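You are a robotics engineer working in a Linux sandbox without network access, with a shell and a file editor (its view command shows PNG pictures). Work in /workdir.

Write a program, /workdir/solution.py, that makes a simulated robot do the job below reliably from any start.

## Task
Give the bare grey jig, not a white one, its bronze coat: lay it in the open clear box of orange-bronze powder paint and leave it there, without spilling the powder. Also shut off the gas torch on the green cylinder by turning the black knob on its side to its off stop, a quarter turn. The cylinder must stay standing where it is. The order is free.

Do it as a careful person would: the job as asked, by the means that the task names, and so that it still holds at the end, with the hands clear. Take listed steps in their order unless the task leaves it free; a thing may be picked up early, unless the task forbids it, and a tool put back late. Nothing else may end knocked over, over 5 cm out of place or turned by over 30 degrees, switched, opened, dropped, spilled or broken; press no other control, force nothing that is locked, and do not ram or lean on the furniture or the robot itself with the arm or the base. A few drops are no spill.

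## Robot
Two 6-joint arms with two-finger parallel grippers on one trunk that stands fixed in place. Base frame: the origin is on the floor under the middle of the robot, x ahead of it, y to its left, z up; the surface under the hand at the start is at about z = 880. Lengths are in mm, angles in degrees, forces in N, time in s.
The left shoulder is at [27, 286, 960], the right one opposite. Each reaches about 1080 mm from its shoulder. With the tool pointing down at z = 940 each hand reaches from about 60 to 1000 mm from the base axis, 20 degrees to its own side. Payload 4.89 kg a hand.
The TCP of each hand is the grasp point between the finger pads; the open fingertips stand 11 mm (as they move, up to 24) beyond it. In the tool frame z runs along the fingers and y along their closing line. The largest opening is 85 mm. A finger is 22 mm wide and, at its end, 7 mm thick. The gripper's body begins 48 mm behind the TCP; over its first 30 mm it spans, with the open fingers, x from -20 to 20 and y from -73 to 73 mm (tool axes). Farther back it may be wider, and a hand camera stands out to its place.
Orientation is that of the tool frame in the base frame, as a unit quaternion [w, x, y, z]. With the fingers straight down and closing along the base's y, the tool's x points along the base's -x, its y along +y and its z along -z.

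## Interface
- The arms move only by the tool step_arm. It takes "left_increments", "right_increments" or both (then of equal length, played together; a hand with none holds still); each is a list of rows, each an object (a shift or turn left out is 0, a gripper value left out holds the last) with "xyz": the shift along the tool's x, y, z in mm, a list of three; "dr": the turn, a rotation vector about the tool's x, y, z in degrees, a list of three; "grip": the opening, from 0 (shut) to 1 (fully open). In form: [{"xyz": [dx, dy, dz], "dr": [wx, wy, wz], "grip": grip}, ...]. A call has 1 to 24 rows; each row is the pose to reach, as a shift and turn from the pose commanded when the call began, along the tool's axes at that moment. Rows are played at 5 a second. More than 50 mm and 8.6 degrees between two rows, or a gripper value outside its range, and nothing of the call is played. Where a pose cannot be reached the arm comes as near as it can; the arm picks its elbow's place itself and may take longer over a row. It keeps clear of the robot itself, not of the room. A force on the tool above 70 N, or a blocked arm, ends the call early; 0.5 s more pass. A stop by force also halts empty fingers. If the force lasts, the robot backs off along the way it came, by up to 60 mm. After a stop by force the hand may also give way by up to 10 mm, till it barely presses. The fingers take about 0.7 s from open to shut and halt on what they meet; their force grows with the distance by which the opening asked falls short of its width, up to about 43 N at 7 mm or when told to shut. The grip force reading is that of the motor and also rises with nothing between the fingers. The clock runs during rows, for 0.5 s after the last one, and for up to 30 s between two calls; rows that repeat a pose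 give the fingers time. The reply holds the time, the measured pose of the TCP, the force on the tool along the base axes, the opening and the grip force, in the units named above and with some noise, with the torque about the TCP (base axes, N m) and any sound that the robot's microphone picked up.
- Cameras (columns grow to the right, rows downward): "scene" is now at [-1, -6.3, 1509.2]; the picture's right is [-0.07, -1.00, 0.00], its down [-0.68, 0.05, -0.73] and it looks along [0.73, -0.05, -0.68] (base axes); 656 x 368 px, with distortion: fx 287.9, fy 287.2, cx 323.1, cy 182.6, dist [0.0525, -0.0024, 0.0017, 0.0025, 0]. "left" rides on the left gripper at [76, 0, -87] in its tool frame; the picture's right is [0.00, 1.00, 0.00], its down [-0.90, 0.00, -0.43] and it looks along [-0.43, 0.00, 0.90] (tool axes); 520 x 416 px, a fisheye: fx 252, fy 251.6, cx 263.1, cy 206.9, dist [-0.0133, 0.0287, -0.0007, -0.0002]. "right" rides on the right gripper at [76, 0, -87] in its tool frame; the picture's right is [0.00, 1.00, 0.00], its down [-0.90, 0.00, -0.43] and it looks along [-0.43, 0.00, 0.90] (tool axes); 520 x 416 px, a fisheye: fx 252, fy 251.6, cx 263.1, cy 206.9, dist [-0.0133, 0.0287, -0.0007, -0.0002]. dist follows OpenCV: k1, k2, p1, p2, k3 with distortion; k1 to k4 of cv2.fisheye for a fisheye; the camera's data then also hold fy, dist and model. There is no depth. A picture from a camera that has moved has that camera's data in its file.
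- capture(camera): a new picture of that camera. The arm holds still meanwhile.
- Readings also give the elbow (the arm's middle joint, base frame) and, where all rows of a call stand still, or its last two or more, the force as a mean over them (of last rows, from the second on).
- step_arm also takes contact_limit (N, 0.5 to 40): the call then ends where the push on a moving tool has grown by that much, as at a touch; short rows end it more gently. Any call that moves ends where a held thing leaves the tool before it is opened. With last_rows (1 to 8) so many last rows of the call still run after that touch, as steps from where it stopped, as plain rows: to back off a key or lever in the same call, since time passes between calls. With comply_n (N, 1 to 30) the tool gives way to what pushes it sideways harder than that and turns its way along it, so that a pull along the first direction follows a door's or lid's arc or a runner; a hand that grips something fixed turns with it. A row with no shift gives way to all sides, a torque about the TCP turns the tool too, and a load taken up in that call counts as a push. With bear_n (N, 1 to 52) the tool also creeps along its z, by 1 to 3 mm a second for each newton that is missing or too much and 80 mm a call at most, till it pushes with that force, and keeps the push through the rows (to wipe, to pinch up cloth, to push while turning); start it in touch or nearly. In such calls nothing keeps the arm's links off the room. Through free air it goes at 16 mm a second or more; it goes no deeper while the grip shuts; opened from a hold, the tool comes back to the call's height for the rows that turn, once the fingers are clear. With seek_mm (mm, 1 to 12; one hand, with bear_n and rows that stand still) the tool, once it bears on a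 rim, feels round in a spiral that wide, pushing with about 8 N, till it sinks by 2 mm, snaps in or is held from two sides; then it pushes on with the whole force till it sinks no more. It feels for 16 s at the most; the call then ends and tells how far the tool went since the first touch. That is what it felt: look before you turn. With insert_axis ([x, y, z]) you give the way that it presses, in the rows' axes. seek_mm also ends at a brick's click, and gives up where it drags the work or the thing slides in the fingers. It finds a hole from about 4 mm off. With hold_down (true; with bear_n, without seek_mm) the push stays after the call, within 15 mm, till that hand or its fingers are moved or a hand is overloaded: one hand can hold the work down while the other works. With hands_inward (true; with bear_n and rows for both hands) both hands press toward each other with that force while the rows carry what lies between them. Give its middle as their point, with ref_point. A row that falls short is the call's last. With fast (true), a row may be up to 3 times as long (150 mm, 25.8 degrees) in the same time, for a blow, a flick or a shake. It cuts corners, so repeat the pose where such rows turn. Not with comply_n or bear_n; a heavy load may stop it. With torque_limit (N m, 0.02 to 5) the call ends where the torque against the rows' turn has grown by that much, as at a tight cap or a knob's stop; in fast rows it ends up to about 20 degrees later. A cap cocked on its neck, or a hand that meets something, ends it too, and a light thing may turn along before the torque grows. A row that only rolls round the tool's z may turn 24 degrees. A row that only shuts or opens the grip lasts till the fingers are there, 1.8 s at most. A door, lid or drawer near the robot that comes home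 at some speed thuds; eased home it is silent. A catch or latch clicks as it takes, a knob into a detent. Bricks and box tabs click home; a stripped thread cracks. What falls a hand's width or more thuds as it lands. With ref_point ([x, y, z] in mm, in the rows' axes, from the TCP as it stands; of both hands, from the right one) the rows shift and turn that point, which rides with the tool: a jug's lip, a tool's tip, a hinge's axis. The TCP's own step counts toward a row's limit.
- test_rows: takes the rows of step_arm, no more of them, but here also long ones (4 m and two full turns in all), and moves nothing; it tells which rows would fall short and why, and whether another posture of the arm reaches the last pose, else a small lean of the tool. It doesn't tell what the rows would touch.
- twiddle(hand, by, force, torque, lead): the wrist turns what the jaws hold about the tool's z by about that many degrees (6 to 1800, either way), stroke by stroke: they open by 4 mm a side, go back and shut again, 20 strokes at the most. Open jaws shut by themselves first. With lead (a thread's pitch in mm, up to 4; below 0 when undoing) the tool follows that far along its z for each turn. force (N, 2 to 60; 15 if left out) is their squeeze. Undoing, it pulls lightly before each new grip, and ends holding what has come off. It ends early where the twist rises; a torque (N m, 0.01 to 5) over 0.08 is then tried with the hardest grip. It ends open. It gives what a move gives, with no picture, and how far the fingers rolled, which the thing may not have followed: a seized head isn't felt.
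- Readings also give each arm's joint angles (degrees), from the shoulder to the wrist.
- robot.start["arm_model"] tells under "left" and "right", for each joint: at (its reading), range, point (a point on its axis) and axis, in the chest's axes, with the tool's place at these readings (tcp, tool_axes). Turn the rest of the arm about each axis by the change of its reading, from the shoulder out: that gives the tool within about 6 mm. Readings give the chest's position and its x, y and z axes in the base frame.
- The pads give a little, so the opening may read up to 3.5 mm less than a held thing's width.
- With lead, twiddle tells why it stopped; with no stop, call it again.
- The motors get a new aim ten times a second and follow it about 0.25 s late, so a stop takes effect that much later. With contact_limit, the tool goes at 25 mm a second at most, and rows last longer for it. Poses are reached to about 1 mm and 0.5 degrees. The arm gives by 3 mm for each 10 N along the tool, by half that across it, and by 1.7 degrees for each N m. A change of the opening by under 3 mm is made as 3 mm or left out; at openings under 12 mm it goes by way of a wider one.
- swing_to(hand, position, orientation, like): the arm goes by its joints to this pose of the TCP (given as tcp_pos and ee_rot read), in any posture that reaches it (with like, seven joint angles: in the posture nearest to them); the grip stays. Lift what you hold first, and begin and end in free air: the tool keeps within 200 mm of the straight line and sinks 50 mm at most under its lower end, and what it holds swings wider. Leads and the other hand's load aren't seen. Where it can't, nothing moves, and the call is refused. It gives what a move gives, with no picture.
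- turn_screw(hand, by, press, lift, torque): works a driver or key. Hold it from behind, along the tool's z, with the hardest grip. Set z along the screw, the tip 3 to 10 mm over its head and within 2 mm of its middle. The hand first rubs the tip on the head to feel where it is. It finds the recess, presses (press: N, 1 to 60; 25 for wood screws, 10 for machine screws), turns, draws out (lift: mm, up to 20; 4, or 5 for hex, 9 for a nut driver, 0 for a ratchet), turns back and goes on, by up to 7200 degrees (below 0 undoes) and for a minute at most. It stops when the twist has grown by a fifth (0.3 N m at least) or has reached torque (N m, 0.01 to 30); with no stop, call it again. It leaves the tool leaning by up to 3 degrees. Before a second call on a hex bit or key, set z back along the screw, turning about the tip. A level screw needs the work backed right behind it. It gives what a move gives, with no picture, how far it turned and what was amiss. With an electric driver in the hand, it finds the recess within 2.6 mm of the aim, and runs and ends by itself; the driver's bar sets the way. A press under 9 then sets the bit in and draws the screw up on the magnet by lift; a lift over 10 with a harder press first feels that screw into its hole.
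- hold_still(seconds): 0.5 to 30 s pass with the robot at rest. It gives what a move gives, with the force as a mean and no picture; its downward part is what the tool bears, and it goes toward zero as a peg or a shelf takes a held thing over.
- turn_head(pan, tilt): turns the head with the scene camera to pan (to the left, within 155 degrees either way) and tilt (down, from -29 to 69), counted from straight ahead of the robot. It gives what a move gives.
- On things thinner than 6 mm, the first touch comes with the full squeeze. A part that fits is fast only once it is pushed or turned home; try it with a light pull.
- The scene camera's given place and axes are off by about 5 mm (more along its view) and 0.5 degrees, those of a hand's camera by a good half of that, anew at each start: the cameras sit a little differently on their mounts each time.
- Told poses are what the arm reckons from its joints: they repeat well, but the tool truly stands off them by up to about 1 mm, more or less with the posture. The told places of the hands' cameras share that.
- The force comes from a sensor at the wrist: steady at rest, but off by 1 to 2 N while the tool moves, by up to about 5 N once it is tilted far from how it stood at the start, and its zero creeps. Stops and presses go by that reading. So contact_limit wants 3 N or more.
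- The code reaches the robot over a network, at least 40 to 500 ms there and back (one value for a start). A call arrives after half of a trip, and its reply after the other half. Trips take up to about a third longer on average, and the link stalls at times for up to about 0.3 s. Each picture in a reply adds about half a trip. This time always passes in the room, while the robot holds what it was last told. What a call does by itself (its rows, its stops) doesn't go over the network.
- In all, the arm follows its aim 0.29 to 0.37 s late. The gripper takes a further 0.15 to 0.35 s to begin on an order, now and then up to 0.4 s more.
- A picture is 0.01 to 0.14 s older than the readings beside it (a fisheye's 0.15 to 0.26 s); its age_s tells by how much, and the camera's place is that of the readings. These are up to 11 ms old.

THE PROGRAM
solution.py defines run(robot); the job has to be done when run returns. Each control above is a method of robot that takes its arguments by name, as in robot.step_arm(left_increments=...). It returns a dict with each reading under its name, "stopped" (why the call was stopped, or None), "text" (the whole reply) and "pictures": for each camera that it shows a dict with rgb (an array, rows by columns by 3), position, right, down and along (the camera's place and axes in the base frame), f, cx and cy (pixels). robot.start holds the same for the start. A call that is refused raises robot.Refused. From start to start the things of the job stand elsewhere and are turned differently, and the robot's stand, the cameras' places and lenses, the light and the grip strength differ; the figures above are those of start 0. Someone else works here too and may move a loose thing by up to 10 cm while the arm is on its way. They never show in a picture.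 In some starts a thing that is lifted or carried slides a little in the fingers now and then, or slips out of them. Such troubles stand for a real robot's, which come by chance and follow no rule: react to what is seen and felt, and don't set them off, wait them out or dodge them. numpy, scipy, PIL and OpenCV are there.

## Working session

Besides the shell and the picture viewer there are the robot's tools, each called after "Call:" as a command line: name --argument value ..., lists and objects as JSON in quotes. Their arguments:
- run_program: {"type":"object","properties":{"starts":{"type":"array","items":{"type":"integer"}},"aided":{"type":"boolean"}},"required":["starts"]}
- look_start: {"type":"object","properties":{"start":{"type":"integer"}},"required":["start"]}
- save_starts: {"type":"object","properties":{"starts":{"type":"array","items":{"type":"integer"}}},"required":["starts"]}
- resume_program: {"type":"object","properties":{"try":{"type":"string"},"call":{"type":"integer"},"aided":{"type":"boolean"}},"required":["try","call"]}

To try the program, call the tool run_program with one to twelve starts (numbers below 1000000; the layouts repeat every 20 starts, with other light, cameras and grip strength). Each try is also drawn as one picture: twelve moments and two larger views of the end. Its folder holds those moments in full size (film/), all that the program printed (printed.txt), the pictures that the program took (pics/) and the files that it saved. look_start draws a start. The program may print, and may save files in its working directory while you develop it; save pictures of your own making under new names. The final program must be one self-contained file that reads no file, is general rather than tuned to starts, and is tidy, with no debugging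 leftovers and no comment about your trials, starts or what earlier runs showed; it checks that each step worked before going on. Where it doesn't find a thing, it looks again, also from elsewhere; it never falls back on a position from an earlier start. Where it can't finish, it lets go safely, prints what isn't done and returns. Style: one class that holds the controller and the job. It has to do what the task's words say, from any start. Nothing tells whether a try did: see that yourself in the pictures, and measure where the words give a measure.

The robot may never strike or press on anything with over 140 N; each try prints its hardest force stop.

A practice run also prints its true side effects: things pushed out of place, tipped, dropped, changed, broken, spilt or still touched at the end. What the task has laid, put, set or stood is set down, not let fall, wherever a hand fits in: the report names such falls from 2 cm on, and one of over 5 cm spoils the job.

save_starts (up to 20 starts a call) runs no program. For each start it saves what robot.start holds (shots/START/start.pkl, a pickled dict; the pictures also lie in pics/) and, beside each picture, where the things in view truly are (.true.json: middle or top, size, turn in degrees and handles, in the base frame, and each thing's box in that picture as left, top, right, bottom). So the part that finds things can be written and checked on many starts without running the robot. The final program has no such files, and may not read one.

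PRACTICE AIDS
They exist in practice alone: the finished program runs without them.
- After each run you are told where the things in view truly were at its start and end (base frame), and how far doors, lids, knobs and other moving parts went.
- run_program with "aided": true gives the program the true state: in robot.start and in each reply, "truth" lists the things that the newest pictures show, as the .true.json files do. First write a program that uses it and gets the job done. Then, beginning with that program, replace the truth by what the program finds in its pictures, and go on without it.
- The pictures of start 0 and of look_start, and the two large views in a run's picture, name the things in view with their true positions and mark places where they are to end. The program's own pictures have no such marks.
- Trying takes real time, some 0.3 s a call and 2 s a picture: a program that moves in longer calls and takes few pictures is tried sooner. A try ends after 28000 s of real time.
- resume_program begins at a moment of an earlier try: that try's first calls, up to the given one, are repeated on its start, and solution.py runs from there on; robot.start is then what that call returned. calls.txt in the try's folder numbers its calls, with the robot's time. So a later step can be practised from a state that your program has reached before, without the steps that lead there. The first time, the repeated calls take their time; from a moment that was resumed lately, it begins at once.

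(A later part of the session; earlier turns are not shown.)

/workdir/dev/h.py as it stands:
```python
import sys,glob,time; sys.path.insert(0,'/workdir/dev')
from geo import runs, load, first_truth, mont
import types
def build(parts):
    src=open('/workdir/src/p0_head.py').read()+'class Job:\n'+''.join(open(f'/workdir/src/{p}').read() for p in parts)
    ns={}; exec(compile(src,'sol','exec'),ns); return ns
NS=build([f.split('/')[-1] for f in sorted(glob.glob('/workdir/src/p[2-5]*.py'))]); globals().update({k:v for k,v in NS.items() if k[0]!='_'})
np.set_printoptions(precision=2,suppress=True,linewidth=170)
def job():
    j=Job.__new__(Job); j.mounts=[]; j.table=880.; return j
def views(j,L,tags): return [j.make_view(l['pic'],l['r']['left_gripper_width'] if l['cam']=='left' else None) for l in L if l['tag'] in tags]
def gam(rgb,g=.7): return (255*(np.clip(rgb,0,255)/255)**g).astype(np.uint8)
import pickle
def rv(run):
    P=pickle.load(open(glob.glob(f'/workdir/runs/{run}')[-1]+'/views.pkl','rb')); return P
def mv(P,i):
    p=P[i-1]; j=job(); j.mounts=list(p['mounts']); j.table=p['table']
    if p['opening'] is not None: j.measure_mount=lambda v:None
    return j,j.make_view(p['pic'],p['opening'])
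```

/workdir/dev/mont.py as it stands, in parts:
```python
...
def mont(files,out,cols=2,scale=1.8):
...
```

Call:
run_program --starts '[112,116,121,134,122,123,127,128]'

```text
start 112: the program ran to its end; ended at 198 s after 86 calls; force stops 0; side effects: none; picture: runs/010_start112/film.png
truly, at the start (base frame, mm): bare jig middle [475.0, 190.0, 883.0], turned 118.0 degrees; bronze powder box middle [565.0, 38.0, 896.0], turned 0.0 degrees; gas valve knob middle [711.0, -32.0, 1076.0], turned to 90.0 degrees (shut 0.0, open 180.0); igniter button middle [712.0, -69.0, 1096.0], slid to -0.0 (shut 0.0, open 5.0); gas torch middle [719.0, -62.0, 1109.0], turned -75.0 degrees; powder box latch middle [499.0, 38.0, 891.0], turned to 115.0 degrees (shut 0.0, open 115.0); bronze powder box lid middle [615.0, -130.0, 881.0], turned -70.0 degrees
truly, at the end (base frame, mm): bare jig middle [564.0, 36.0, 889.0], turned -178.0 degrees; bronze powder box middle [565.0, 38.0, 896.0], turned 0.0 degrees; gas valve knob middle [711.0, -31.0, 1076.0], turned to 0.0 degrees (shut 0.0, open 180.0); powder box latch middle [499.0, 38.0, 891.0], turned to 115.0 degrees (shut 0.0, open 115.0); powder box latch middle [631.0, 38.0, 891.0], turned to 115.0 degrees (shut 0.0, open 115.0); locking forceps middle [644.0, 242.0, 886.0], turned -76.0 degrees; jig middle [682.0, 136.0, 889.0], turned -76.0 degrees; forceps ring handle middle [656.0, 264.0, 885.0], turned to 0.0 degrees (shut 0.0, open 24.0); gas torch middle [719.0, -62.0, 1109.0], turned -75.0 degrees; igniter button middle [712.0, -69.0, 1096.0], slid to -0.0 (shut 0.0, open 5.0); propane cylinder middle [717.0, -53.0, 963.0], turned -75.0 degrees; bronze powder box lid middle [615.0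, -130.0, 881.0], turned -70.0 degrees
truly, parts that move: gas valve knob turns from 0 (shut) to 180 (open) degrees: 90 at the start, -0 to 90 on the way, 0 at the end; igniter button slides from 0 (shut) to 5 (open) mm: -0 at the start, -0 to -0 on the way, -0 at the end; powder box latch turns from 0 (shut) to 115 (open) degrees: 115 at the start, -0 to 115 on the way, -0 at the end; forceps ring handle turns from 0 (shut) to 24 (open) degrees: 0 at the start, 0 to 0 on the way, 0 at the end; injector plunger slides from 0 (shut) to 125 (open) mm: -0 at the start, -0 to -0 on the way, -0 at the end; powder box latch turns from 0 (shut) to 115 (open) degrees: 115 at the start, 115 to 115 on the way, 115 at the end; powder box latch turns from 0 (shut) to 115 (open) degrees: 115 at the start, 115 to 115 on the way, 115 at the end
Done: shutting off the torch.
Done: laying the bare jig in the bronze powder.

start 116: the program ran to its end; ended at 176 s after 86 calls; force stops 0; side effects: none; picture: runs/010_start116/film.png
truly, at the start (base frame, mm): bare jig middle [603.0, 342.0, 888.0], turned 105.0 degrees; bronze powder box middle [834.0, 79.0, 896.0], turned -98.0 degrees; gas valve knob middle [761.0, -32.0, 1076.0], turned to 90.0 degrees (shut 0.0, open 180.0); igniter button middle [762.0, -69.0, 1096.0], slid to -0.0 (shut 0.0, open 5.0); gas torch middle [769.0, -62.0, 1109.0], turned -75.0 degrees; bronze powder box lid middle [665.0, -130.0, 881.0], turned -70.0 degrees; locking forceps middle [694.0, 242.0, 886.0], turned -76.0 degrees; propane cylinder middle [766.0, -54.0, 963.0], turned -75.0 degrees; forceps ring handle middle [706.0, 263.0, 885.0], turned to 0.0 degrees (shut 0.0, open 24.0); teaspoon middle [635.0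, -320.0, 887.0], turned -82.0 degrees
truly, at the end (base frame, mm): bare jig middle [833.0, 81.0, 893.0], turned 83.0 degrees; bronze powder box middle [834.0, 79.0, 896.0], turned -98.0 degrees; gas valve knob middle [761.0, -31.0, 1076.0], turned to -0.0 degrees (shut 0.0, open 180.0); locking forceps middle [694.0, 242.0, 886.0], turned -76.0 degrees; forceps ring handle middle [706.0, 263.0, 885.0], turned to 0.0 degrees (shut 0.0, open 24.0); jig middle [732.0, 136.0, 889.0], turned -76.0 degrees; gas torch middle [769.0, -62.0, 1109.0], turned -75.0 degrees; propane cylinder middle [767.0, -54.0, 963.0], turned -75.0 degrees; bronze powder box lid middle [665.0, -130.0, 881.0], turned -70.0 degrees; powder box latch middle [843.0, 144.0, 891.0], turned to 115.0 degrees (shut 0.0, open 115.0)
truly, parts that move: gas valve knob turns from 0 (shut) to 180 (open) degrees: 90 at the start, -0 to 90 on the way, -0 at the end; igniter button slides from 0 (shut) to 5 (open) mm: -0 at the start, -0 to -0 on the way, -0 at the end; forceps ring handle turns from 0 (shut) to 24 (open) degrees: 0 at the start, 0 to 0 on the way, 0 at the end; powder box latch turns from 0 (shut) to 115 (open) degrees: 115 at the start, 115 to 115 on the way, 115 at the end; powder box latch turns from 0 (shut) to 115 (open) degrees: 115 at the start, 115 to 115 on the way, 115 at the end; injector plunger slides from 0 (shut) to 125 (open) mm: -0 at the start, -0 to -0 on the way, -0 at the end; powder box latch turns from 0 (shut) to 115 (open) degrees: 115 at the start, -0 to 115 on the way, 115 at the end; powder box latch turns from 0 (shut) to 115 (open) degrees: -0 at the start, -0 to -0 on the way, -0 at the end
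Done: shutting off the torch.
Done: laying the bare jig in the bronze powder.

start 121: the program ran to its end; ended at 167 s after 86 calls; force stops 0; side effects: none; picture: runs/010_start121/film.png
truly, at the start (base frame, mm): bare jig middle [479.0, 175.0, 883.0], turned 173.0 degrees; bronze powder box middle [828.0, 25.0, 896.0], turned 39.0 degrees; gas valve knob middle [761.0, -132.0, 1076.0], turned to 90.0 degrees (shut 0.0, open 180.0); gas torch middle [769.0, -162.0, 1109.0], turned -75.0 degrees
truly, at the end (base frame, mm): bare jig middle [827.0, 27.0, 889.0], turned -141.0 degrees; bronze powder box middle [828.0, 25.0, 896.0], turned 39.0 degrees; gas valve knob middle [761.0, -131.0, 1076.0], turned to -0.0 degrees (shut 0.0, open 180.0); locking forceps middle [694.0, 142.0, 886.0], turned -76.0 degrees; forceps ring handle middle [706.0, 164.0, 885.0], turned to 0.0 degrees (shut 0.0, open 24.0); jig middle [732.0, 36.0, 889.0], turned -76.0 degrees; powder box latch middle [777.0, -17.0, 891.0], turned to 115.0 degrees (shut 0.0, open 115.0); bead string middle [685.0, 435.0, 896.0], turned -89.0 degrees; bead string middle [685.0, 431.0, 888.0], turned -89.0 degrees; bead string middle [686.0, 444.0, 896.0], turned -89.0 degrees; gas torch middle [770.0, -162.0, 1109.0], turned -75.0 degrees
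truly, parts that move: gas valve knob turns from 0 (shut) to 180 (open) degrees: 90 at the start, -0 to 90 on the way, -0 at the end; forceps ring handle turns from 0 (shut) to 24 (open) degrees: 0 at the start, 0 to 0 on the way, 0 at the end; igniter button slides from 0 (shut) to 5 (open) mm: -0 at the start, -0 to -0 on the way, -0 at the end; powder box latch turns from 0 (shut) to 115 (open) degrees: 115 at the start, 115 to 115 on the way, 115 at the end; powder box latch turns from 0 (shut) to 115 (open) degrees: 115 at the start, 115 to 115 on the way, 115 at the end; powder box latch turns from 0 (shut) to 115 (open) degrees: 115 at the start, 115 to 115 on the way, 115 at the end; injector plunger slides from 0 (shut) to 125 (open) mm: -0 at the start, -0 to -0 on the way, -0 at the end; powder box latch turns from 0 (shut) to 115 (open) degrees: -0 at the start, -0 to -0 on the way, -0 at the end
Done: shutting off the torch.
Done: laying the bare jig in the bronze powder.

start 134: the program ran to its end; ended at 172 s after 86 calls; force stops 0; side effects: none; picture: runs/010_start134/film.png
truly, at the start (base frame, mm): bare jig middle [610.0, 63.0, 888.0], turned 140.0 degrees; bronze powder box middle [839.0, 109.0, 896.0], turned -180.0 degrees; gas valve knob middle [761.0, -32.0, 1076.0], turned to 90.0 degrees (shut 0.0, open 180.0); gas torch middle [769.0, -62.0, 1109.0], turned -75.0 degrees; bronze powder box lid middle [665.0, -130.0, 881.0], turned -70.0 degrees; propane cylinder middle [766.0, -54.0, 963.0], turned -75.0 degrees; teaspoon middle [635.0, -320.0, 887.0], turned -82.0 degrees; jig middle [682.0, -300.0, 887.0], turned -85.0 degrees
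truly, at the end (base frame, mm): bare jig middle [835.0, 109.0, 893.0], turned 179.0 degrees; bronze powder box middle [839.0, 109.0, 896.0], turned -180.0 degrees; gas valve knob middle [760.0, -32.0, 1076.0], turned to 0.0 degrees (shut 0.0, open 180.0); locking forceps middle [694.0, 242.0, 886.0], turned -76.0 degrees; forceps ring handle middle [706.0, 263.0, 885.0], turned to 0.0 degrees (shut 0.0, open 24.0); jig middle [732.0, 136.0, 889.0], turned -76.0 degrees; gas torch middle [769.0, -62.0, 1109.0], turned -75.0 degrees; powder box latch middle [773.0, 109.0, 891.0], turned to 115.0 degrees (shut 0.0, open 115.0); propane cylinder middle [766.0, -54.0, 963.0], turned -75.0 degrees; bronze powder box lid middle [665.0, -130.0, 881.0], turned -70.0 degrees
truly, parts that move: gas valve knob turns from 0 (shut) to 180 (open) degrees: 90 at the start, -0 to 90 on the way, 0 at the end; forceps ring handle turns from 0 (shut) to 24 (open) degrees: 0 at the start, 0 to 0 on the way, 0 at the end; igniter button slides from 0 (shut) to 5 (open) mm: -0 at the start, -0 to -0 on the way, -0 at the end; powder box latch turns from 0 (shut) to 115 (open) degrees: 115 at the start, -0 to 115 on the way, 115 at the end; injector plunger slides from 0 (shut) to 125 (open) mm: -0 at the start, -0 to -0 on the way, -0 at the end; powder box latch turns from 0 (shut) to 115 (open) degrees: 115 at the start, 115 to 115 on the way, 115 at the end; powder box latch turns from 0 (shut) to 115 (open) degrees: 115 at the start, 115 to 115 on the way, 115 at the end; powder box latch turns from 0 (shut) to 115 (open) degrees: -0 at the start, -0 to -0 on the way, -0 at the end
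Done: shutting off the torch.
Done: laying the bare jig in the bronze powder.

start 122: the program ran to its end; ended at 157 s after 86 calls; force stops 0; side effects: none; picture: runs/010_start122/film.png
truly, at the start (base frame, mm): bare jig middle [476.0, 166.0, 888.0], turned -34.0 degrees; bronze powder box middle [809.0, 109.0, 896.0], turned 83.0 degrees; gas valve knob middle [761.0, -82.0, 1076.0], turned to 90.0 degrees (shut 0.0, open 180.0); gas torch middle [769.0, -112.0, 1109.0], turned -75.0 degrees; bronze powder box lid middle [665.0, -180.0, 881.0], turned -70.0 degrees; propane cylinder middle [766.0, -104.0, 963.0], turned -75.0 degrees
truly, at the end (base frame, mm): bare jig middle [813.0, 109.0, 893.0], turned -105.0 degrees; bronze powder box middle [809.0, 109.0, 896.0], turned 83.0 degrees; gas valve knob middle [760.0, -82.0, 1076.0], turned to -0.0 degrees (shut 0.0, open 180.0); locking forceps middle [694.0, 192.0, 886.0], turned -76.0 degrees; forceps ring handle middle [706.0, 213.0, 885.0], turned to 0.0 degrees (shut 0.0, open 24.0); jig middle [732.0, 86.0, 889.0], turned -76.0 degrees; gas torch middle [769.0, -112.0, 1109.0], turned -75.0 degrees; powder box latch middle [801.0, 43.0, 891.0], turned to 115.0 degrees (shut 0.0, open 115.0); powder box latch middle [817.0, 174.0, 891.0], turned to 115.0 degrees (shut 0.0, open 115.0); propane cylinder middle [766.0, -104.0, 963.0], turned -75.0 degrees; bronze powder box lid middle [665.0, -180.0, 881.0], turned -70.0 degrees
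truly, parts that move: gas valve knob turns from 0 (shut) to 180 (open) degrees: 90 at the start, -0 to 90 on the way, -0 at the end; forceps ring handle turns from 0 (shut) to 24 (open) degrees: 0 at the start, 0 to 0 on the way, 0 at the end; igniter button slides from 0 (shut) to 5 (open) mm: -0 at the start, -0 to -0 on the way, -0 at the end; powder box latch turns from 0 (shut) to 115 (open) degrees: 115 at the start, -0 to 115 on the way, -0 at the end; injector plunger slides from 0 (shut) to 125 (open) mm: -0 at the start, -0 to -0 on the way, -0 at the end; powder box latch turns from 0 (shut) to 115 (open) degrees: 115 at the start, 115 to 115 on the way, 115 at the end; powder box latch turns from 0 (shut) to 115 (open) degrees: 115 at the start, 115 to 115 on the way, 115 at the end; powder box latch turns from 0 (shut) to 115 (open) degrees: -0 at the start, -0 to -0 on the way, -0 at the end
Done: shutting off the torch.
Done: laying the bare jig in the bronze powder.

start 123: the program ran to its end; ended at 167 s after 87 calls; force stops 0; side effects: none; picture: runs/010_start123/film.png
truly, at the start (base frame, mm): bare jig middle [549.0, 23.0, 888.0], turned -110.0 degrees; bronze powder box middle [818.0, 118.0, 896.0], turned 76.0 degrees; gas valve knob middle [761.0, -32.0, 1076.0], turned to 90.0 degrees (shut 0.0, open 180.0); igniter button middle [762.0, -69.0, 1096.0], slid to -0.0 (shut 0.0, open 5.0); gas torch middle [769.0, -62.0, 1109.0], turned -75.0 degrees
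truly, at the end (base frame, mm): bare jig middle [820.0, 120.0, 893.0], turned 74.0 degrees; bronze powder box middle [818.0, 118.0, 896.0], turned 76.0 degrees; gas valve knob middle [761.0, -32.0, 1076.0], turned to -0.0 degrees (shut 0.0, open 180.0); locking forceps middle [694.0, 242.0, 886.0], turned -76.0 degrees; forceps ring handle middle [706.0, 263.0, 885.0], turned to 0.0 degrees (shut 0.0, open 24.0); jig middle [732.0, 136.0, 889.0], turned -76.0 degrees; gas torch middle [769.0, -62.0, 1109.0], turned -75.0 degrees; propane cylinder middle [767.0, -54.0, 963.0], turned -75.0 degrees; bronze powder box lid middle [665.0, -130.0, 881.0], turned -70.0 degrees; powder box latch middle [802.0, 54.0, 891.0], turned to 115.0 degrees (shut 0.0, open 115.0); powder box latch middle [834.0, 182.0, 891.0], turned to 115.0 degrees (shut 0.0, open 115.0)
truly, parts that move: gas valve knob turns from 0 (shut) to 180 (open) degrees: 90 at the start, -0 to 90 on the way, -0 at the end; igniter button slides from 0 (shut) to 5 (open) mm: -0 at the start, -0 to -0 on the way, -0 at the end; forceps ring handle turns from 0 (shut) to 24 (open) degrees: 0 at the start, 0 to 0 on the way, 0 at the end; powder box latch turns from 0 (shut) to 115 (open) degrees: 115 at the start, -0 to 115 on the way, 115 at the end; powder box latch turns from 0 (shut) to 115 (open) degrees: 115 at the start, 115 to 115 on the way, 115 at the end; powder box latch turns from 0 (shut) to 115 (open) degrees: -0 at the start, -0 to -0 on the way, -0 at the end; injector plunger slides from 0 (shut) to 125 (open) mm: -0 at the start, -0 to -0 on the way, -0 at the end; powder box latch turns from 0 (shut) to 115 (open) degrees: 115 at the start, 115 to 115 on the way, 115 at the end
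Done: shutting off the torch.
Done: laying the bare jig in the bronze powder.

start 127: the program ran to its end; ended at 211 s after 95 calls; force stops 0; side effects: bronze box was pushed out of place; picture: runs/010_start127/film.png
truly, at the start (base frame, mm): bare jig middle [460.0, -67.0, 883.0], turned 122.0 degrees; bronze powder box middle [802.0, 85.0, 896.0], turned -84.0 degrees; gas valve knob middle [761.0, -32.0, 1076.0], turned to 90.0 degrees (shut 0.0, open 180.0); igniter button middle [762.0, -69.0, 1096.0], slid to -0.0 (shut 0.0, open 5.0)
truly, at the end (base frame, mm): bare jig middle [865.0, 87.0, 895.0], turned 103.0 degrees; bronze powder box middle [865.0, 94.0, 896.0], turned -73.0 degrees; gas valve knob middle [761.0, -32.0, 1076.0], turned to -0.0 degrees (shut 0.0, open 180.0); locking forceps middle [694.0, 242.0, 886.0], turned -76.0 degrees; forceps ring handle middle [706.0, 263.0, 885.0], turned to 0.0 degrees (shut 0.0, open 24.0); jig middle [732.0, 136.0, 889.0], turned -76.0 degrees; gas torch middle [769.0, -62.0, 1109.0], turned -75.0 degrees; propane cylinder middle [767.0, -54.0, 963.0], turned -75.0 degrees; bronze powder box lid middle [665.0, -130.0, 881.0], turned -70.0 degrees; powder box latch middle [846.0, 157.0, 891.0], turned to 115.0 degrees (shut 0.0, open 115.0)
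truly, parts that move: gas valve knob turns from 0 (shut) to 180 (open) degrees: 90 at the start, -0 to 90 on the way, -0 at the end; igniter button slides from 0 (shut) to 5 (open) mm: -0 at the start, -0 to -0 on the way, -0 at the end; forceps ring handle turns from 0 (shut) to 24 (open) degrees: 0 at the start, 0 to 0 on the way, 0 at the end; powder box latch turns from 0 (shut) to 115 (open) degrees: 115 at the start, 115 to 115 on the way, 115 at the end; powder box latch turns from 0 (shut) to 115 (open) degrees: 115 at the start, 115 to 115 on the way, 115 at the end; injector plunger slides from 0 (shut) to 125 (open) mm: -0 at the start, -0 to -0 on the way, -0 at the end; powder box latch turns from 0 (shut) to 115 (open) degrees: 115 at the start, 115 to 115 on the way, 115 at the end; powder box latch turns from 0 (shut) to 115 (open) degrees: -0 at the start, -0 to -0 on the way, -0 at the end
Done: shutting off the torch.
Done: laying the bare jig in the bronze powder.

start 128: the program ran to its end; ended at 175 s after 87 calls; force stops 0; side effects: none; picture: runs/010_start128/film.png
truly, at the start (base frame, mm): bare jig middle [589.0, -92.0, 888.0], turned -77.0 degrees; bronze powder box middle [833.0, 143.0, 896.0], turned 58.0 degrees; gas valve knob middle [761.0, -82.0, 1076.0], turned to 90.0 degrees (shut 0.0, open 180.0); igniter button middle [762.0, -119.0, 1096.0], slid to -0.0 (shut 0.0, open 5.0)
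truly, at the end (base frame, mm): bare jig middle [834.0, 141.0, 893.0], turned 57.0 degrees; bronze powder box middle [833.0, 143.0, 896.0], turned 58.0 degrees; gas valve knob middle [761.0, -82.0, 1076.0], turned to 0.0 degrees (shut 0.0, open 180.0); locking forceps middle [694.0, 192.0, 886.0], turned -76.0 degrees; forceps ring handle middle [706.0, 213.0, 885.0], turned to 0.0 degrees (shut 0.0, open 24.0); jig middle [732.0, 86.0, 889.0], turned -76.0 degrees; gas torch middle [769.0, -112.0, 1109.0], turned -75.0 degrees; powder box latch middle [798.0, 87.0, 891.0], turned to 115.0 degrees (shut 0.0, open 115.0); propane cylinder middle [767.0, -104.0, 963.0], turned -75.0 degrees
truly, parts that move: gas valve knob turns from 0 (shut) to 180 (open) degrees: 90 at the start, -0 to 90 on the way, 0 at the end; igniter button slides from 0 (shut) to 5 (open) mm: -0 at the start, -0 to -0 on the way, -0 at the end; forceps ring handle turns from 0 (shut) to 24 (open) degrees: 0 at the start, 0 to 0 on the way, 0 at the end; powder box latch turns from 0 (shut) to 115 (open) degrees: 115 at the start, 115 to 115 on the way, 115 at the end; injector plunger slides from 0 (shut) to 125 (open) mm: -0 at the start, -0 to -0 on the way, -0 at the end; powder box latch turns from 0 (shut) to 115 (open) degrees: 115 at the start, 115 to 115 on the way, 115 at the end; powder box latch turns from 0 (shut) to 115 (open) degrees: 115 at the start, 115 to 115 on the way, 115 at the end; powder box latch turns from 0 (shut) to 115 (open) degrees: -0 at the start, -0 to -0 on the way, -0 at the end
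Done: shutting off the torch.
Done: laying the bare jig in the bronze powder.
```

```bash
cd /workdir/runs; sed -n '/find_box/,$p' 010_start127/trace.txt | grep -v 'fit_jig' | cut -c1-170; cd ../dev; python - <<'EOF'
from h import *
P=rv('010_start127'); mont([p['pic']['rgb'][:360,40:480] for p in P[11:17]],'/workdir/pics/a.png',3,1)
EOF
```

```text
55 t126.5 p9 find_box  -> {place=[803.5, 85.5, 895.4] yaw=-84.00 score=0.84} w 85.2
56 t131.3 p9 travel ([488.0, 110.0, 1059.4],0) -> None w 85.2
59 t139.1 p10 travel ([399.5, -49.5, 959.4],0) -> None w 85.2
61 t140.5 p11 find_jig  -> {yaw=126.00 roll=-84 score=1.40 head=0.87 hook=0.89 place=[450.7, -50.9, 884.4] whiteness=-0.32 spread=24.93} w 85.2
63 t147.4 p11 travel ([450.7, -50.9, 943.4],-54.00) -> None w 36.4
67 STOPPED stopped in row 8 (left hand): the force on the tool changed by as much as was asked; the commanded pose now lies on the row's line, as far along as the tool go
67 t154.4 p12 feel_down (896.38) -> -0.28 w 36.4
71 t161.7 p12 pick_jig  -> True w 17.6
73 t169.4 p12 travel ([805.6, 65.6, 948.4],-84.00) -> None w 9.6
76 t172.3 p13 spot_box  -> {place=[859.0, 88.5, 895.4] yaw=-72.00 score=0.89} w 9.6
77 t176.5 p13 travel ([865.2, 69.5, 948.4],-72.00) -> None w 9.6
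80 t179.4 p14 spot_box  -> {place=[865.0, 94.5, 895.4] yaw=-75.00 score=0.90} w 9.6
81 t181.9 p14 travel ([870.2, 75.2, 948.4],-75.00) -> None w 9.6
84 t184.9 p15 spot_box  -> {place=[865.0, 93.0, 895.4] yaw=-75.00 score=0.88} w 9.6
85 t187.9 p15 travel ([860.6, 109.4, 948.4],-75.00) -> None w 9.6
86 STOPPED stopped in row 11 (left hand): the force on the tool changed by as much as was asked; the commanded pose now lies on the row's line, as far along as the tool g
86 t191.1 p15 feel_down (905.38) -> 11.32 w 9.6
88 t195.1 p15 lay_jig  -> True w 22.0
89 t198.8 p15 travel ([822.6, 117.5, 989.4],-30) -> None w 22.0
92 t202.5 p16 spot_box  -> {place=[866.5, 93.0, 895.4] yaw=-75.00 score=0.77} w 84.8
92 t202.5 p16 grey_in_powder  -> 101 w 84.8
92 t202.5 p16 jig_lies_in  -> True w 84.8
94 t209.3 p16 travel ([450.0, 150.0, 1100.0],0) -> None w 84.8
mounts [0.94, 0.91, 0.61, 0.61, 0.8, 0.78, 0.8, 0.77, 0.93, 0.76] [0.1, -1.3, 2.2]
```

View /workdir/pics/a.png

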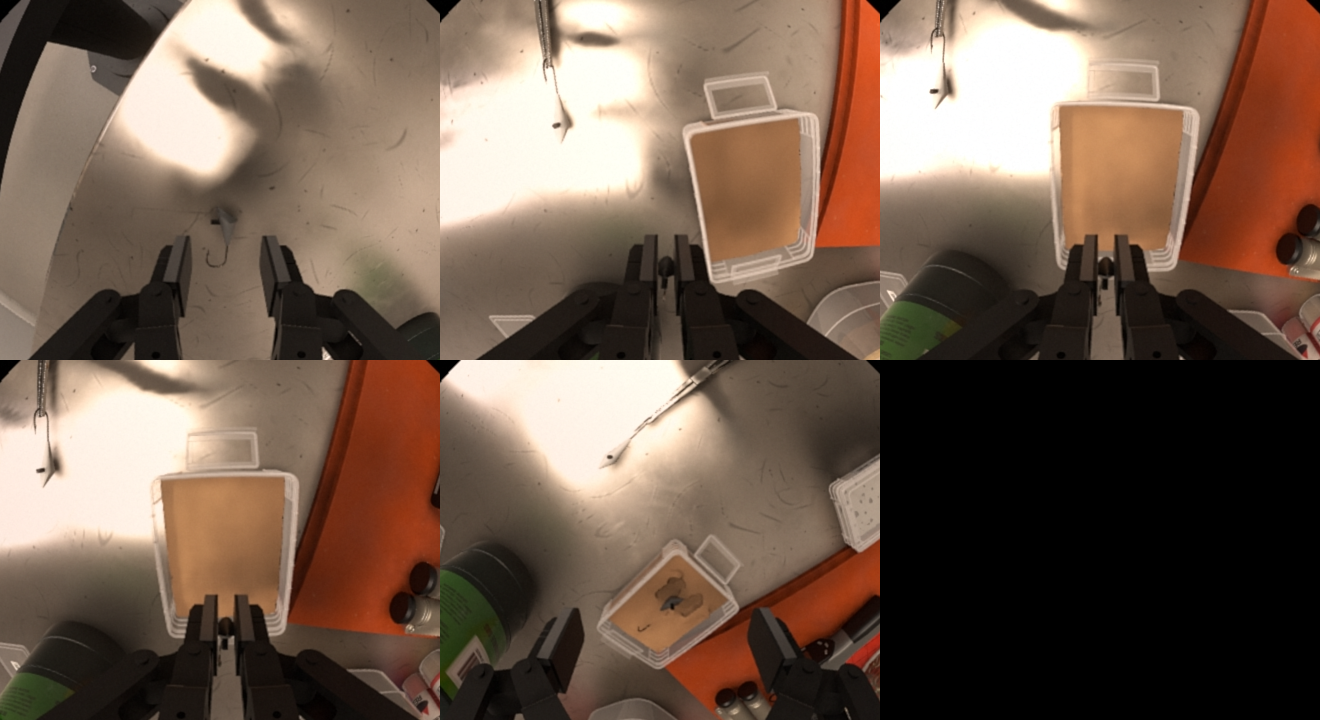

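```bash
cd /workdir; cp solution.py /tmp/sol_keep.py; sed -n '69,77p' runs/010_start127/calls.txt | tr '\n' ';'; cat > solution.py <<'EOF'
def run(robot):
    r = robot.hold_still(seconds=0.5)
    for t in robot.capture(camera='left')['truth']:
        if t['name'] in ('bare jig', 'bronze powder box'): print(t)
    print(r['left_tcp_pos'], r['left_gripper_width'])
EOF
```

```text
69 157.8 s step_arm;70 159.3 s hold_still;71 161.7 s step_arm;72 167.4 s step_arm;73 169.4 s step_arm;74 170.9 s hold_still;75 172.3 s hold_still;76 172.8 s capture;77 176.5 s step_arm;
```

Call:
resume_program --try "010_start127" --call 73 --aided true

```text
start 127: the program ran to its end; ended at 172 s after 2 calls; force stops 0; side effects: bronze box was pushed out of place; jig is still touched; picture: runs/011_start127/film.png
truly, at the start (base frame, mm): bare jig middle [460.0, -67.0, 883.0], turned 122.0 degrees; bronze powder box middle [802.0, 85.0, 896.0], turned -84.0 degrees; gas valve knob middle [761.0, -32.0, 1076.0], turned to 90.0 degrees (shut 0.0, open 180.0); igniter button middle [762.0, -69.0, 1096.0], slid to -0.0 (shut 0.0, open 5.0)
truly, at the end (base frame, mm): bare jig middle [808.0, 43.0, 925.0], turned 96.0 degrees; bronze powder box middle [859.0, 90.0, 896.0], turned -71.0 degrees; gas valve knob middle [761.0, -32.0, 1076.0], turned to -0.0 degrees (shut 0.0, open 180.0); powder box latch middle [881.0, 28.0, 891.0], turned to 115.0 degrees (shut 0.0, open 115.0); powder box latch middle [838.0, 153.0, 891.0], turned to 115.0 degrees (shut 0.0, open 115.0); jig middle [732.0, 136.0, 889.0], turned -76.0 degrees; propane cylinder middle [767.0, -54.0, 963.0], turned -75.0 degrees; gas torch middle [769.0, -62.0, 1109.0], turned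 -75.0 degrees; forceps ring handle middle [706.0, 263.0, 885.0], turned to 0.0 degrees (shut 0.0, open 24.0); locking forceps middle [694.0, 242.0, 886.0], turned -76.0 degrees; bronze powder box lid middle [665.0, -130.0, 881.0], turned -70.0 degrees; injector plunger middle [1056.0, 97.0, 906.0], slid to -0.0 (shut 0.0, open 125.0); sand tub middle [1032.0, -51.0, 936.0], turned -85.0 degrees; infrared thermometer middle [1020.0, 238.0, 911.0], turned -87.0 degrees; injector plunger middle [1060.0, 123.0, 906.0], slid to -0.0 (shut 0.0, open 125.0); pearl white powder box lid middle [866.0, 323.0, 903.0], turned -86.0 degrees
truly, parts that move: gas valve knob turns from 0 (shut) to 180 (open) degrees: 90 at the start, -0 to 90 on the way, -0 at the end; igniter button slides from 0 (shut) to 5 (open) mm: -0 at the start, -0 to -0 on the way, -0 at the end; forceps ring handle turns from 0 (shut) to 24 (open) degrees: 0 at the start, 0 to 0 on the way, 0 at the end; injector plunger slides from 0 (shut) to 125 (open) mm: -0 at the start, -0 to -0 on the way, -0 at the end; powder box latch turns from 0 (shut) to 115 (open) degrees: 115 at the start, 115 to 115 on the way, 115 at the end; powder box latch turns from 0 (shut) to 115 (open) degrees: 115 at the start, 115 to 115 on the way, 115 at the end
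{'name': 'bare jig', 'centre': [808.0, 43.0, 925.0], 'size': [54.0, 10.0, 20.0], 'yaw': 96.0, 'tilt': 34, 'foot_top_z': [901.0, 948.0]}
{'name': 'bronze powder box', 'centre': [859.0, 90.0, 896.0], 'size': [98.0, 73.0, 32.0], 'yaw': -71.0, 'tilt': 0, 'foot_top_z': [880.0, 912.0]}
[805.8, 65.5, 948.3] 9.6
```

```bash
cd /workdir; cat dev/mk.sh; wc -l src/*; cat src/p0_head.py src/p1_ctl.py
```

```text
cd /workdir/src; if [ "$1" = final ]; then cat p[0-7]*.py > ../solution.py; else cat p[0-7]*.py dbg.py > ../solution.py; fi; cd ..; python -c "import ast;ast.parse(open('solution.py').read())"; wc -l solution.py
   42 src/dbg.py
  147 src/p0_head.py
  156 src/p1_ctl.py
   71 src/p2_views.py
   78 src/p3_torch.py
   74 src/p4_box.py
   80 src/p5_jig.py
  119 src/p6_knob.py
  179 src/p7_coat.py
  946 total
"""Shuts off the gas torch and lays the bare jig in the bronze powder, with the left hand.

Lengths are in mm and angles in degrees. Places are in the base frame unless said otherwise.
"""
from types import SimpleNamespace

import cv2
import numpy as np
from scipy.ndimage import map_coordinates, maximum_filter
from scipy.optimize import least_squares
from scipy.spatial.transform import Rotation

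TABLE = 880.0
UP = np.array([0.0, 0.0, 1.0])
WORK_AREA = np.array([[280.0, -380.0], [760.0, 480.0]])
PARKING = {'left': np.array([300.0, 520.0, 1280.0]), 'right': np.array([300.0, -520.0, 1280.0])}
HOME = np.array([450.0, 150.0, 1100.0])
YAW_RANGE = (-155.0, 115.0)

# The gripper and its camera, in the tool frame.
FULL_OPENING = 85.0
TIP_REACH = 24.0
CAMERA_PLACE = np.array([76.3, 0.0, -86.6])
CAMERA_AXES = np.array([[0.0, 1.0, 0.0], [-0.9024, 0.0, -0.431], [-0.431, 0.0, 0.9024]])

# The torch, from the foot of the cylinder, with x toward the knob.
KNOB = np.array([22.5, 0.0, 196.0])
FLAME = np.linspace([-34.0, -12.0, 293.0], [-46.0, -17.0, 310.0], 12)
CYLINDER_RADIUS = 50.0
KEEP_OFF = 175.0

# The powder box: half sizes of the powder's top, and heights over the table.
POWDER_HALF = np.array([46.0, 34.0])
POWDER_HEIGHT = 16.0
RIM_HEIGHT = 32.0

# The jig: the height of its head's widest section over the table, and its reach from there.
JIG_HEIGHT = 5.0
JIG_REACH = 58.0
JIG_MIDDLE = -17.0
CARRY_HEIGHT = 45.0


def about_z(angle):
    return Rotation.from_euler('z', angle, degrees=True).as_matrix()


def heading(angle):
    return about_z(angle)[:, 0]


def bearing(vector):
    return float(np.degrees(np.arctan2(vector[1], vector[0])))


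def wrap(angle, period=360.0):
    return (angle + period / 2) % period - period / 2


def at_height(point, z):
    return np.array([point[0], point[1], z], float)


def gap(a, b):
    """Level distance between two places."""
    return float(np.hypot(a[0] - b[0], a[1] - b[1]))


def downward(yaw=0.0, pitch=0.0):
    """Tool axes with the fingers down, then raised by pitch toward the heading yaw."""
    tilt = Rotation.from_euler('y', -pitch, degrees=True).as_matrix()
    return about_z(yaw) @ tilt @ np.diag([-1.0, 1.0, -1.0])


def level(yaw, roll=0.0):
    """Tool axes with the fingers level along the heading yaw and the camera on top."""
    return downward(yaw, 90) @ about_z(180 + roll)


def lattice(*ranges):
    """All combinations of the given values, along the last axis."""
    return np.stack(np.meshgrid(*ranges, indexing='ij'), -1).astype(float)


def lathe(profile, centre=(0, 0, 0), axis=2):
    """Points on a round body, from its (radius, place along the axis) pairs."""
    turn = np.linspace(0, 2 * np.pi, 24, endpoint=False)
    rings = [np.c_[r * np.cos(turn), r * np.sin(turn), np.full(len(turn), h)] for r, h in profile]
    return np.roll(np.vstack(rings), axis - 2, axis=1) + centre


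def project(view, points):
    """Picture coordinates (column, row) of points."""
    x, y, z = np.moveaxis((points - view.position) @ view.axes.T, -1, 0)
    if view.fisheye:
        radius = np.hypot(x, y) + 1e-9
        angle = np.arctan2(radius, z)
        scale = angle * np.polyval([*view.dist[::-1], 1], angle * angle) / radius
        x, y = x * scale, y * scale
    else:
        k1, k2, p1, p2, k3 = view.dist
        x, y = np.clip([x, y] / np.maximum(z, 1.0), -2, 2)
        r2 = x * x + y * y
        scale = np.polyval([k3, k2, k1, 1], r2)
        x, y = (x * scale + 2 * p1 * x * y + p2 * (r2 + 2 * x * x),
                y * scale + 2 * p2 * x * y + p1 * (r2 + 2 * y * y))
    return np.stack([x, y], -1) * view.focal + view.centre


def sample(image, pixels):
    return map_coordinates(image, [pixels[..., 1], pixels[..., 0]], order=1, mode='nearest')


def edge_contrast(image, pixels, normals, reach):
    """Near 1 where the log picture gets brighter along the normals, near 0 where it is even."""
    return np.tanh((sample(image, pixels + reach * normals) - sample(image, pixels - reach * normals)) / 0.4)


def find_edges(image, pixels, normals, reach):
    """The steepest rise in brightness along each normal, and whether it is a clear one."""
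    steps = np.arange(-reach - 1, reach + 1.01, 0.25)
    profile = sample(image, pixels[:, None] + steps[:, None] * normals[:, None])
    rise, steps = profile[:, 8:] - profile[:, :-8], steps[4:-4]
    weight = np.maximum(rise - 0.6 * rise.max(1, keepdims=True), 0)
    weight *= abs(steps - steps[rise.argmax(1), None]) < 1.6
    offset = (weight * steps).sum(1) / (weight.sum(1) + 1e-9)
    return pixels + offset[:, None] * normals, rise.max(1) > 10


def silhouette(view, parts):
    """Mask of the convex parts in a view, with points on their rims and the normals there."""
    mask = np.zeros(view.rgb.shape[:2], np.uint8)
    points, normals = [], []
    for part in parts:
        pixels = project(view, part).astype(np.float32)
        hull = cv2.convexHull(pixels, returnPoints=False).ravel()
        cv2.fillConvexPoly(mask, np.round(pixels[hull] * 16).astype(np.int32), 1, shift=4)
        loop = np.r_[hull, hull[0]]
        sides = np.diff(pixels[loop], axis=0)
        lengths = np.linalg.norm(sides, axis=1) + 1e-9
        run = np.r_[0, np.cumsum(lengths)]
        stops = np.arange(0, run[-1], 2.0)
        points.append(np.column_stack([np.interp(stops, run, axis) for axis in part[loop].T]))
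        normals.append((sides[:, ::-1] * [1, -1] / lengths[:, None])[np.searchsorted(run, stops, 'right') - 1])
    return mask, np.vstack(points), np.vstack(normals)


class Job:
    """The controller, the perception and the steps of the job. A step that fails raises RuntimeError."""

    def __init__(self, robot):
        self.robot = robot
        self.readings = dict(robot.start)
        self.table = TABLE
        self.mounts = []
        self.cylinder = None
        self.torch = None
        self.holding = False

    def run(self):
        for task, step in (('shutting off the torch', self.shut_off_torch),
                           ('laying the bare jig in the bronze powder', self.coat_jig)):
            try:
                step()
                print(f'Done: {task}.')
            except (RuntimeError, self.robot.Refused) as error:
                print(f'Not done: {task}: {error}')
            try:
                self.withdraw()
            except (RuntimeError, self.robot.Refused) as error:
                print(f'The hand could not be taken clear, so the job ends here: {error}')
                return

    # ---- Moving ----

    def call(self, control, **arguments):
        reply = getattr(self.robot, control)(**arguments)
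        self.readings.update(reply)
        return reply

    def pose(self, hand='left'):
        """The TCP's place and the tool's axes."""
        w, x, y, z = self.readings[f'{hand}_ee_rot']
        return np.array(self.readings[f'{hand}_tcp_pos'], float), Rotation.from_quat([x, y, z, w]).as_matrix()

    def yaw(self):
        return wrap(bearing(self.pose()[1][:, 1]) - 90)

    def opening(self):
        return self.readings['left_gripper_width']

    def set_opening(self, opening):
        self.call('step_arm', left_increments=[{'grip': opening / FULL_OPENING}])

    def follow(self, way, step=40.0, hand='left', **limits):
        """Goes through (place, axes) pairs in straight legs. Returns why it was stopped, or None."""
        way = list(way)
        for _ in range(20):
            start, start_axes = place, axes = self.pose(hand)
            rows = []
            while way and len(rows) < 22:
                goal, goal_axes = way[0]
                turn = Rotation.from_matrix(axes.T @ goal_axes).as_rotvec(degrees=True)
                count = int(max(np.linalg.norm(goal - place) / step, np.linalg.norm(turn) / 7.5)) + 1
                place = place + (goal - place) / count
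                axes = axes @ Rotation.from_rotvec(turn / count, degrees=True).as_matrix()
                rows.append({'xyz': (start_axes.T @ (place - start)).tolist(),
                             'dr': Rotation.from_matrix(start_axes.T @ axes).as_rotvec(degrees=True).tolist()})
                if count == 1:
                    way.pop(0)
            stopped = self.call('step_arm', **{f'{hand}_increments': rows + rows[-1:]}, **limits)['stopped']
            if stopped or not way:
                return stopped
        return 'it makes no headway'

    def move(self, *way, hand='left', **options):
        """Follows a way through free air and checks that the hand arrived."""
        stopped = self.follow(way, hand=hand, **options)
        if stopped:
            raise RuntimeError(f'the arm was stopped ({stopped})')
        if np.linalg.norm(self.pose(hand)[0] - way[-1][0]) > 6:
            raise RuntimeError('the arm fell short of its aim')

    def move_to_height(self, z, **options):
        place, axes = self.pose()
        self.move((at_height(place, z), axes), **options)

    def feel_down(self, z, force):
        """Lowers the hand until it touches something or reaches z; returns the fingertips' height."""
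        place, axes = self.pose()
        self.follow([(at_height(place, z), axes)], step=4, contact_limit=force)
        return self.pose()[0][2] - TIP_REACH - self.table

    def kept_off(self, place):
        """The nearest place at which the hand can turn freely beside the cylinder."""
        if self.cylinder is None or gap(place, self.cylinder) >= KEEP_OFF:
            return place
        return at_height(self.cylinder + KEEP_OFF * heading(bearing(place - self.cylinder)), place[2])

    def detour(self, start, goal):
        """The corners of a way from start to goal that passes the cylinder on the robot's side."""
        if self.cylinder is None or min(gap(place, self.cylinder) for place in np.linspace(start, goal)) > KEEP_OFF - 10:
            return [goal]
        side = (bearing(start - self.cylinder) % 360 + bearing(goal - self.cylinder) % 360) / 2
        corner = at_height(self.cylinder + KEEP_OFF * heading(side), (start[2] + goal[2]) / 2)
        return self.detour(start, corner) + self.detour(corner, goal)

    def travel(self, goal, yaw, step=40.0):
        """Takes the downward hand to a pose. It turns, and crosses the table, well off the cylinder."""
        start, axes = self.pose()
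        start_yaw = self.yaw()
        if gap(start, goal) < 50 and abs(yaw - start_yaw) < 20:
            return self.move((goal, downward(yaw)), step=step)
        floor = min(max(start[2], goal[2]), self.table + 80)
        over_start, over_goal = (at_height(place, max(place[2], floor)) for place in (start, goal))
        first = self.kept_off(over_start)
        corners = self.detour(first, self.kept_off(over_goal))
        corners.insert(0, (first + corners[0]) / 2)
        yaws = np.linspace(start_yaw, yaw, len(corners) + 1)[1:]
        self.move((over_start, axes), (first, axes),
                  *[(corner, downward(turn)) for corner, turn in zip(corners, yaws)],
                  (over_goal, downward(yaw)), (goal, downward(yaw)), step=step)

    def clearance(self, place, yaw):
        """The room between the cylinder and the downward hand with its camera."""
        if self.cylinder is None:
            return np.inf
        axes = downward(yaw)
        bulges = (((0, 0, 0), 48), ((0, 58, 0), 22), ((0, -58, 0), 22), ((76, 0, 0), 35))
        return min(gap(place + axes @ centre, self.cylinder) - radius for centre, radius in bulges) - CYLINDER_RADIUS

    def swing(self, place, axes, posture):
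        x, y, z, w = Rotation.from_matrix(axes).as_quat()
        reply = self.call('swing_to', hand='left', position=place.tolist(), orientation=[w, x, y, z], like=posture)
        if reply['stopped']:
            raise RuntimeError(f"the arm was stopped ({reply['stopped']})")

    def look(self, camera='left'):
        self.call('hold_still', seconds=0.5)
        picture = self.robot.capture(camera=camera)['pictures'][camera]
        return self.make_view(picture, None if camera == 'scene' else self.opening())

    def head_views(self):
        """Yields pictures of the table from the head in several directions, with both arms out of the way."""
        self.move((PARKING['right'], downward()), hand='right')
        for pan, tilt in ((0, 45), (-25, 38), (25, 38)):
            self.travel(PARKING['left'], 0)
            self.call('turn_head', pan=pan, tilt=tilt)
            view = self.look('scene')
            self.travel(HOME, 0)
            yield view

    def withdraw(self):
        """Lets go safely and takes the hand up and clear, fingers down."""
        if self.holding:
            self.set_jig_down()
        if self.pose()[1][2, 2] > -0.2:
            self.leave_knob()
        place, axes = self.pose()
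        self.move((self.kept_off(at_height(place, max(place[2], self.table + 80))), axes))
        self.travel(HOME, 0)
        self.set_opening(FULL_OPENING)
```

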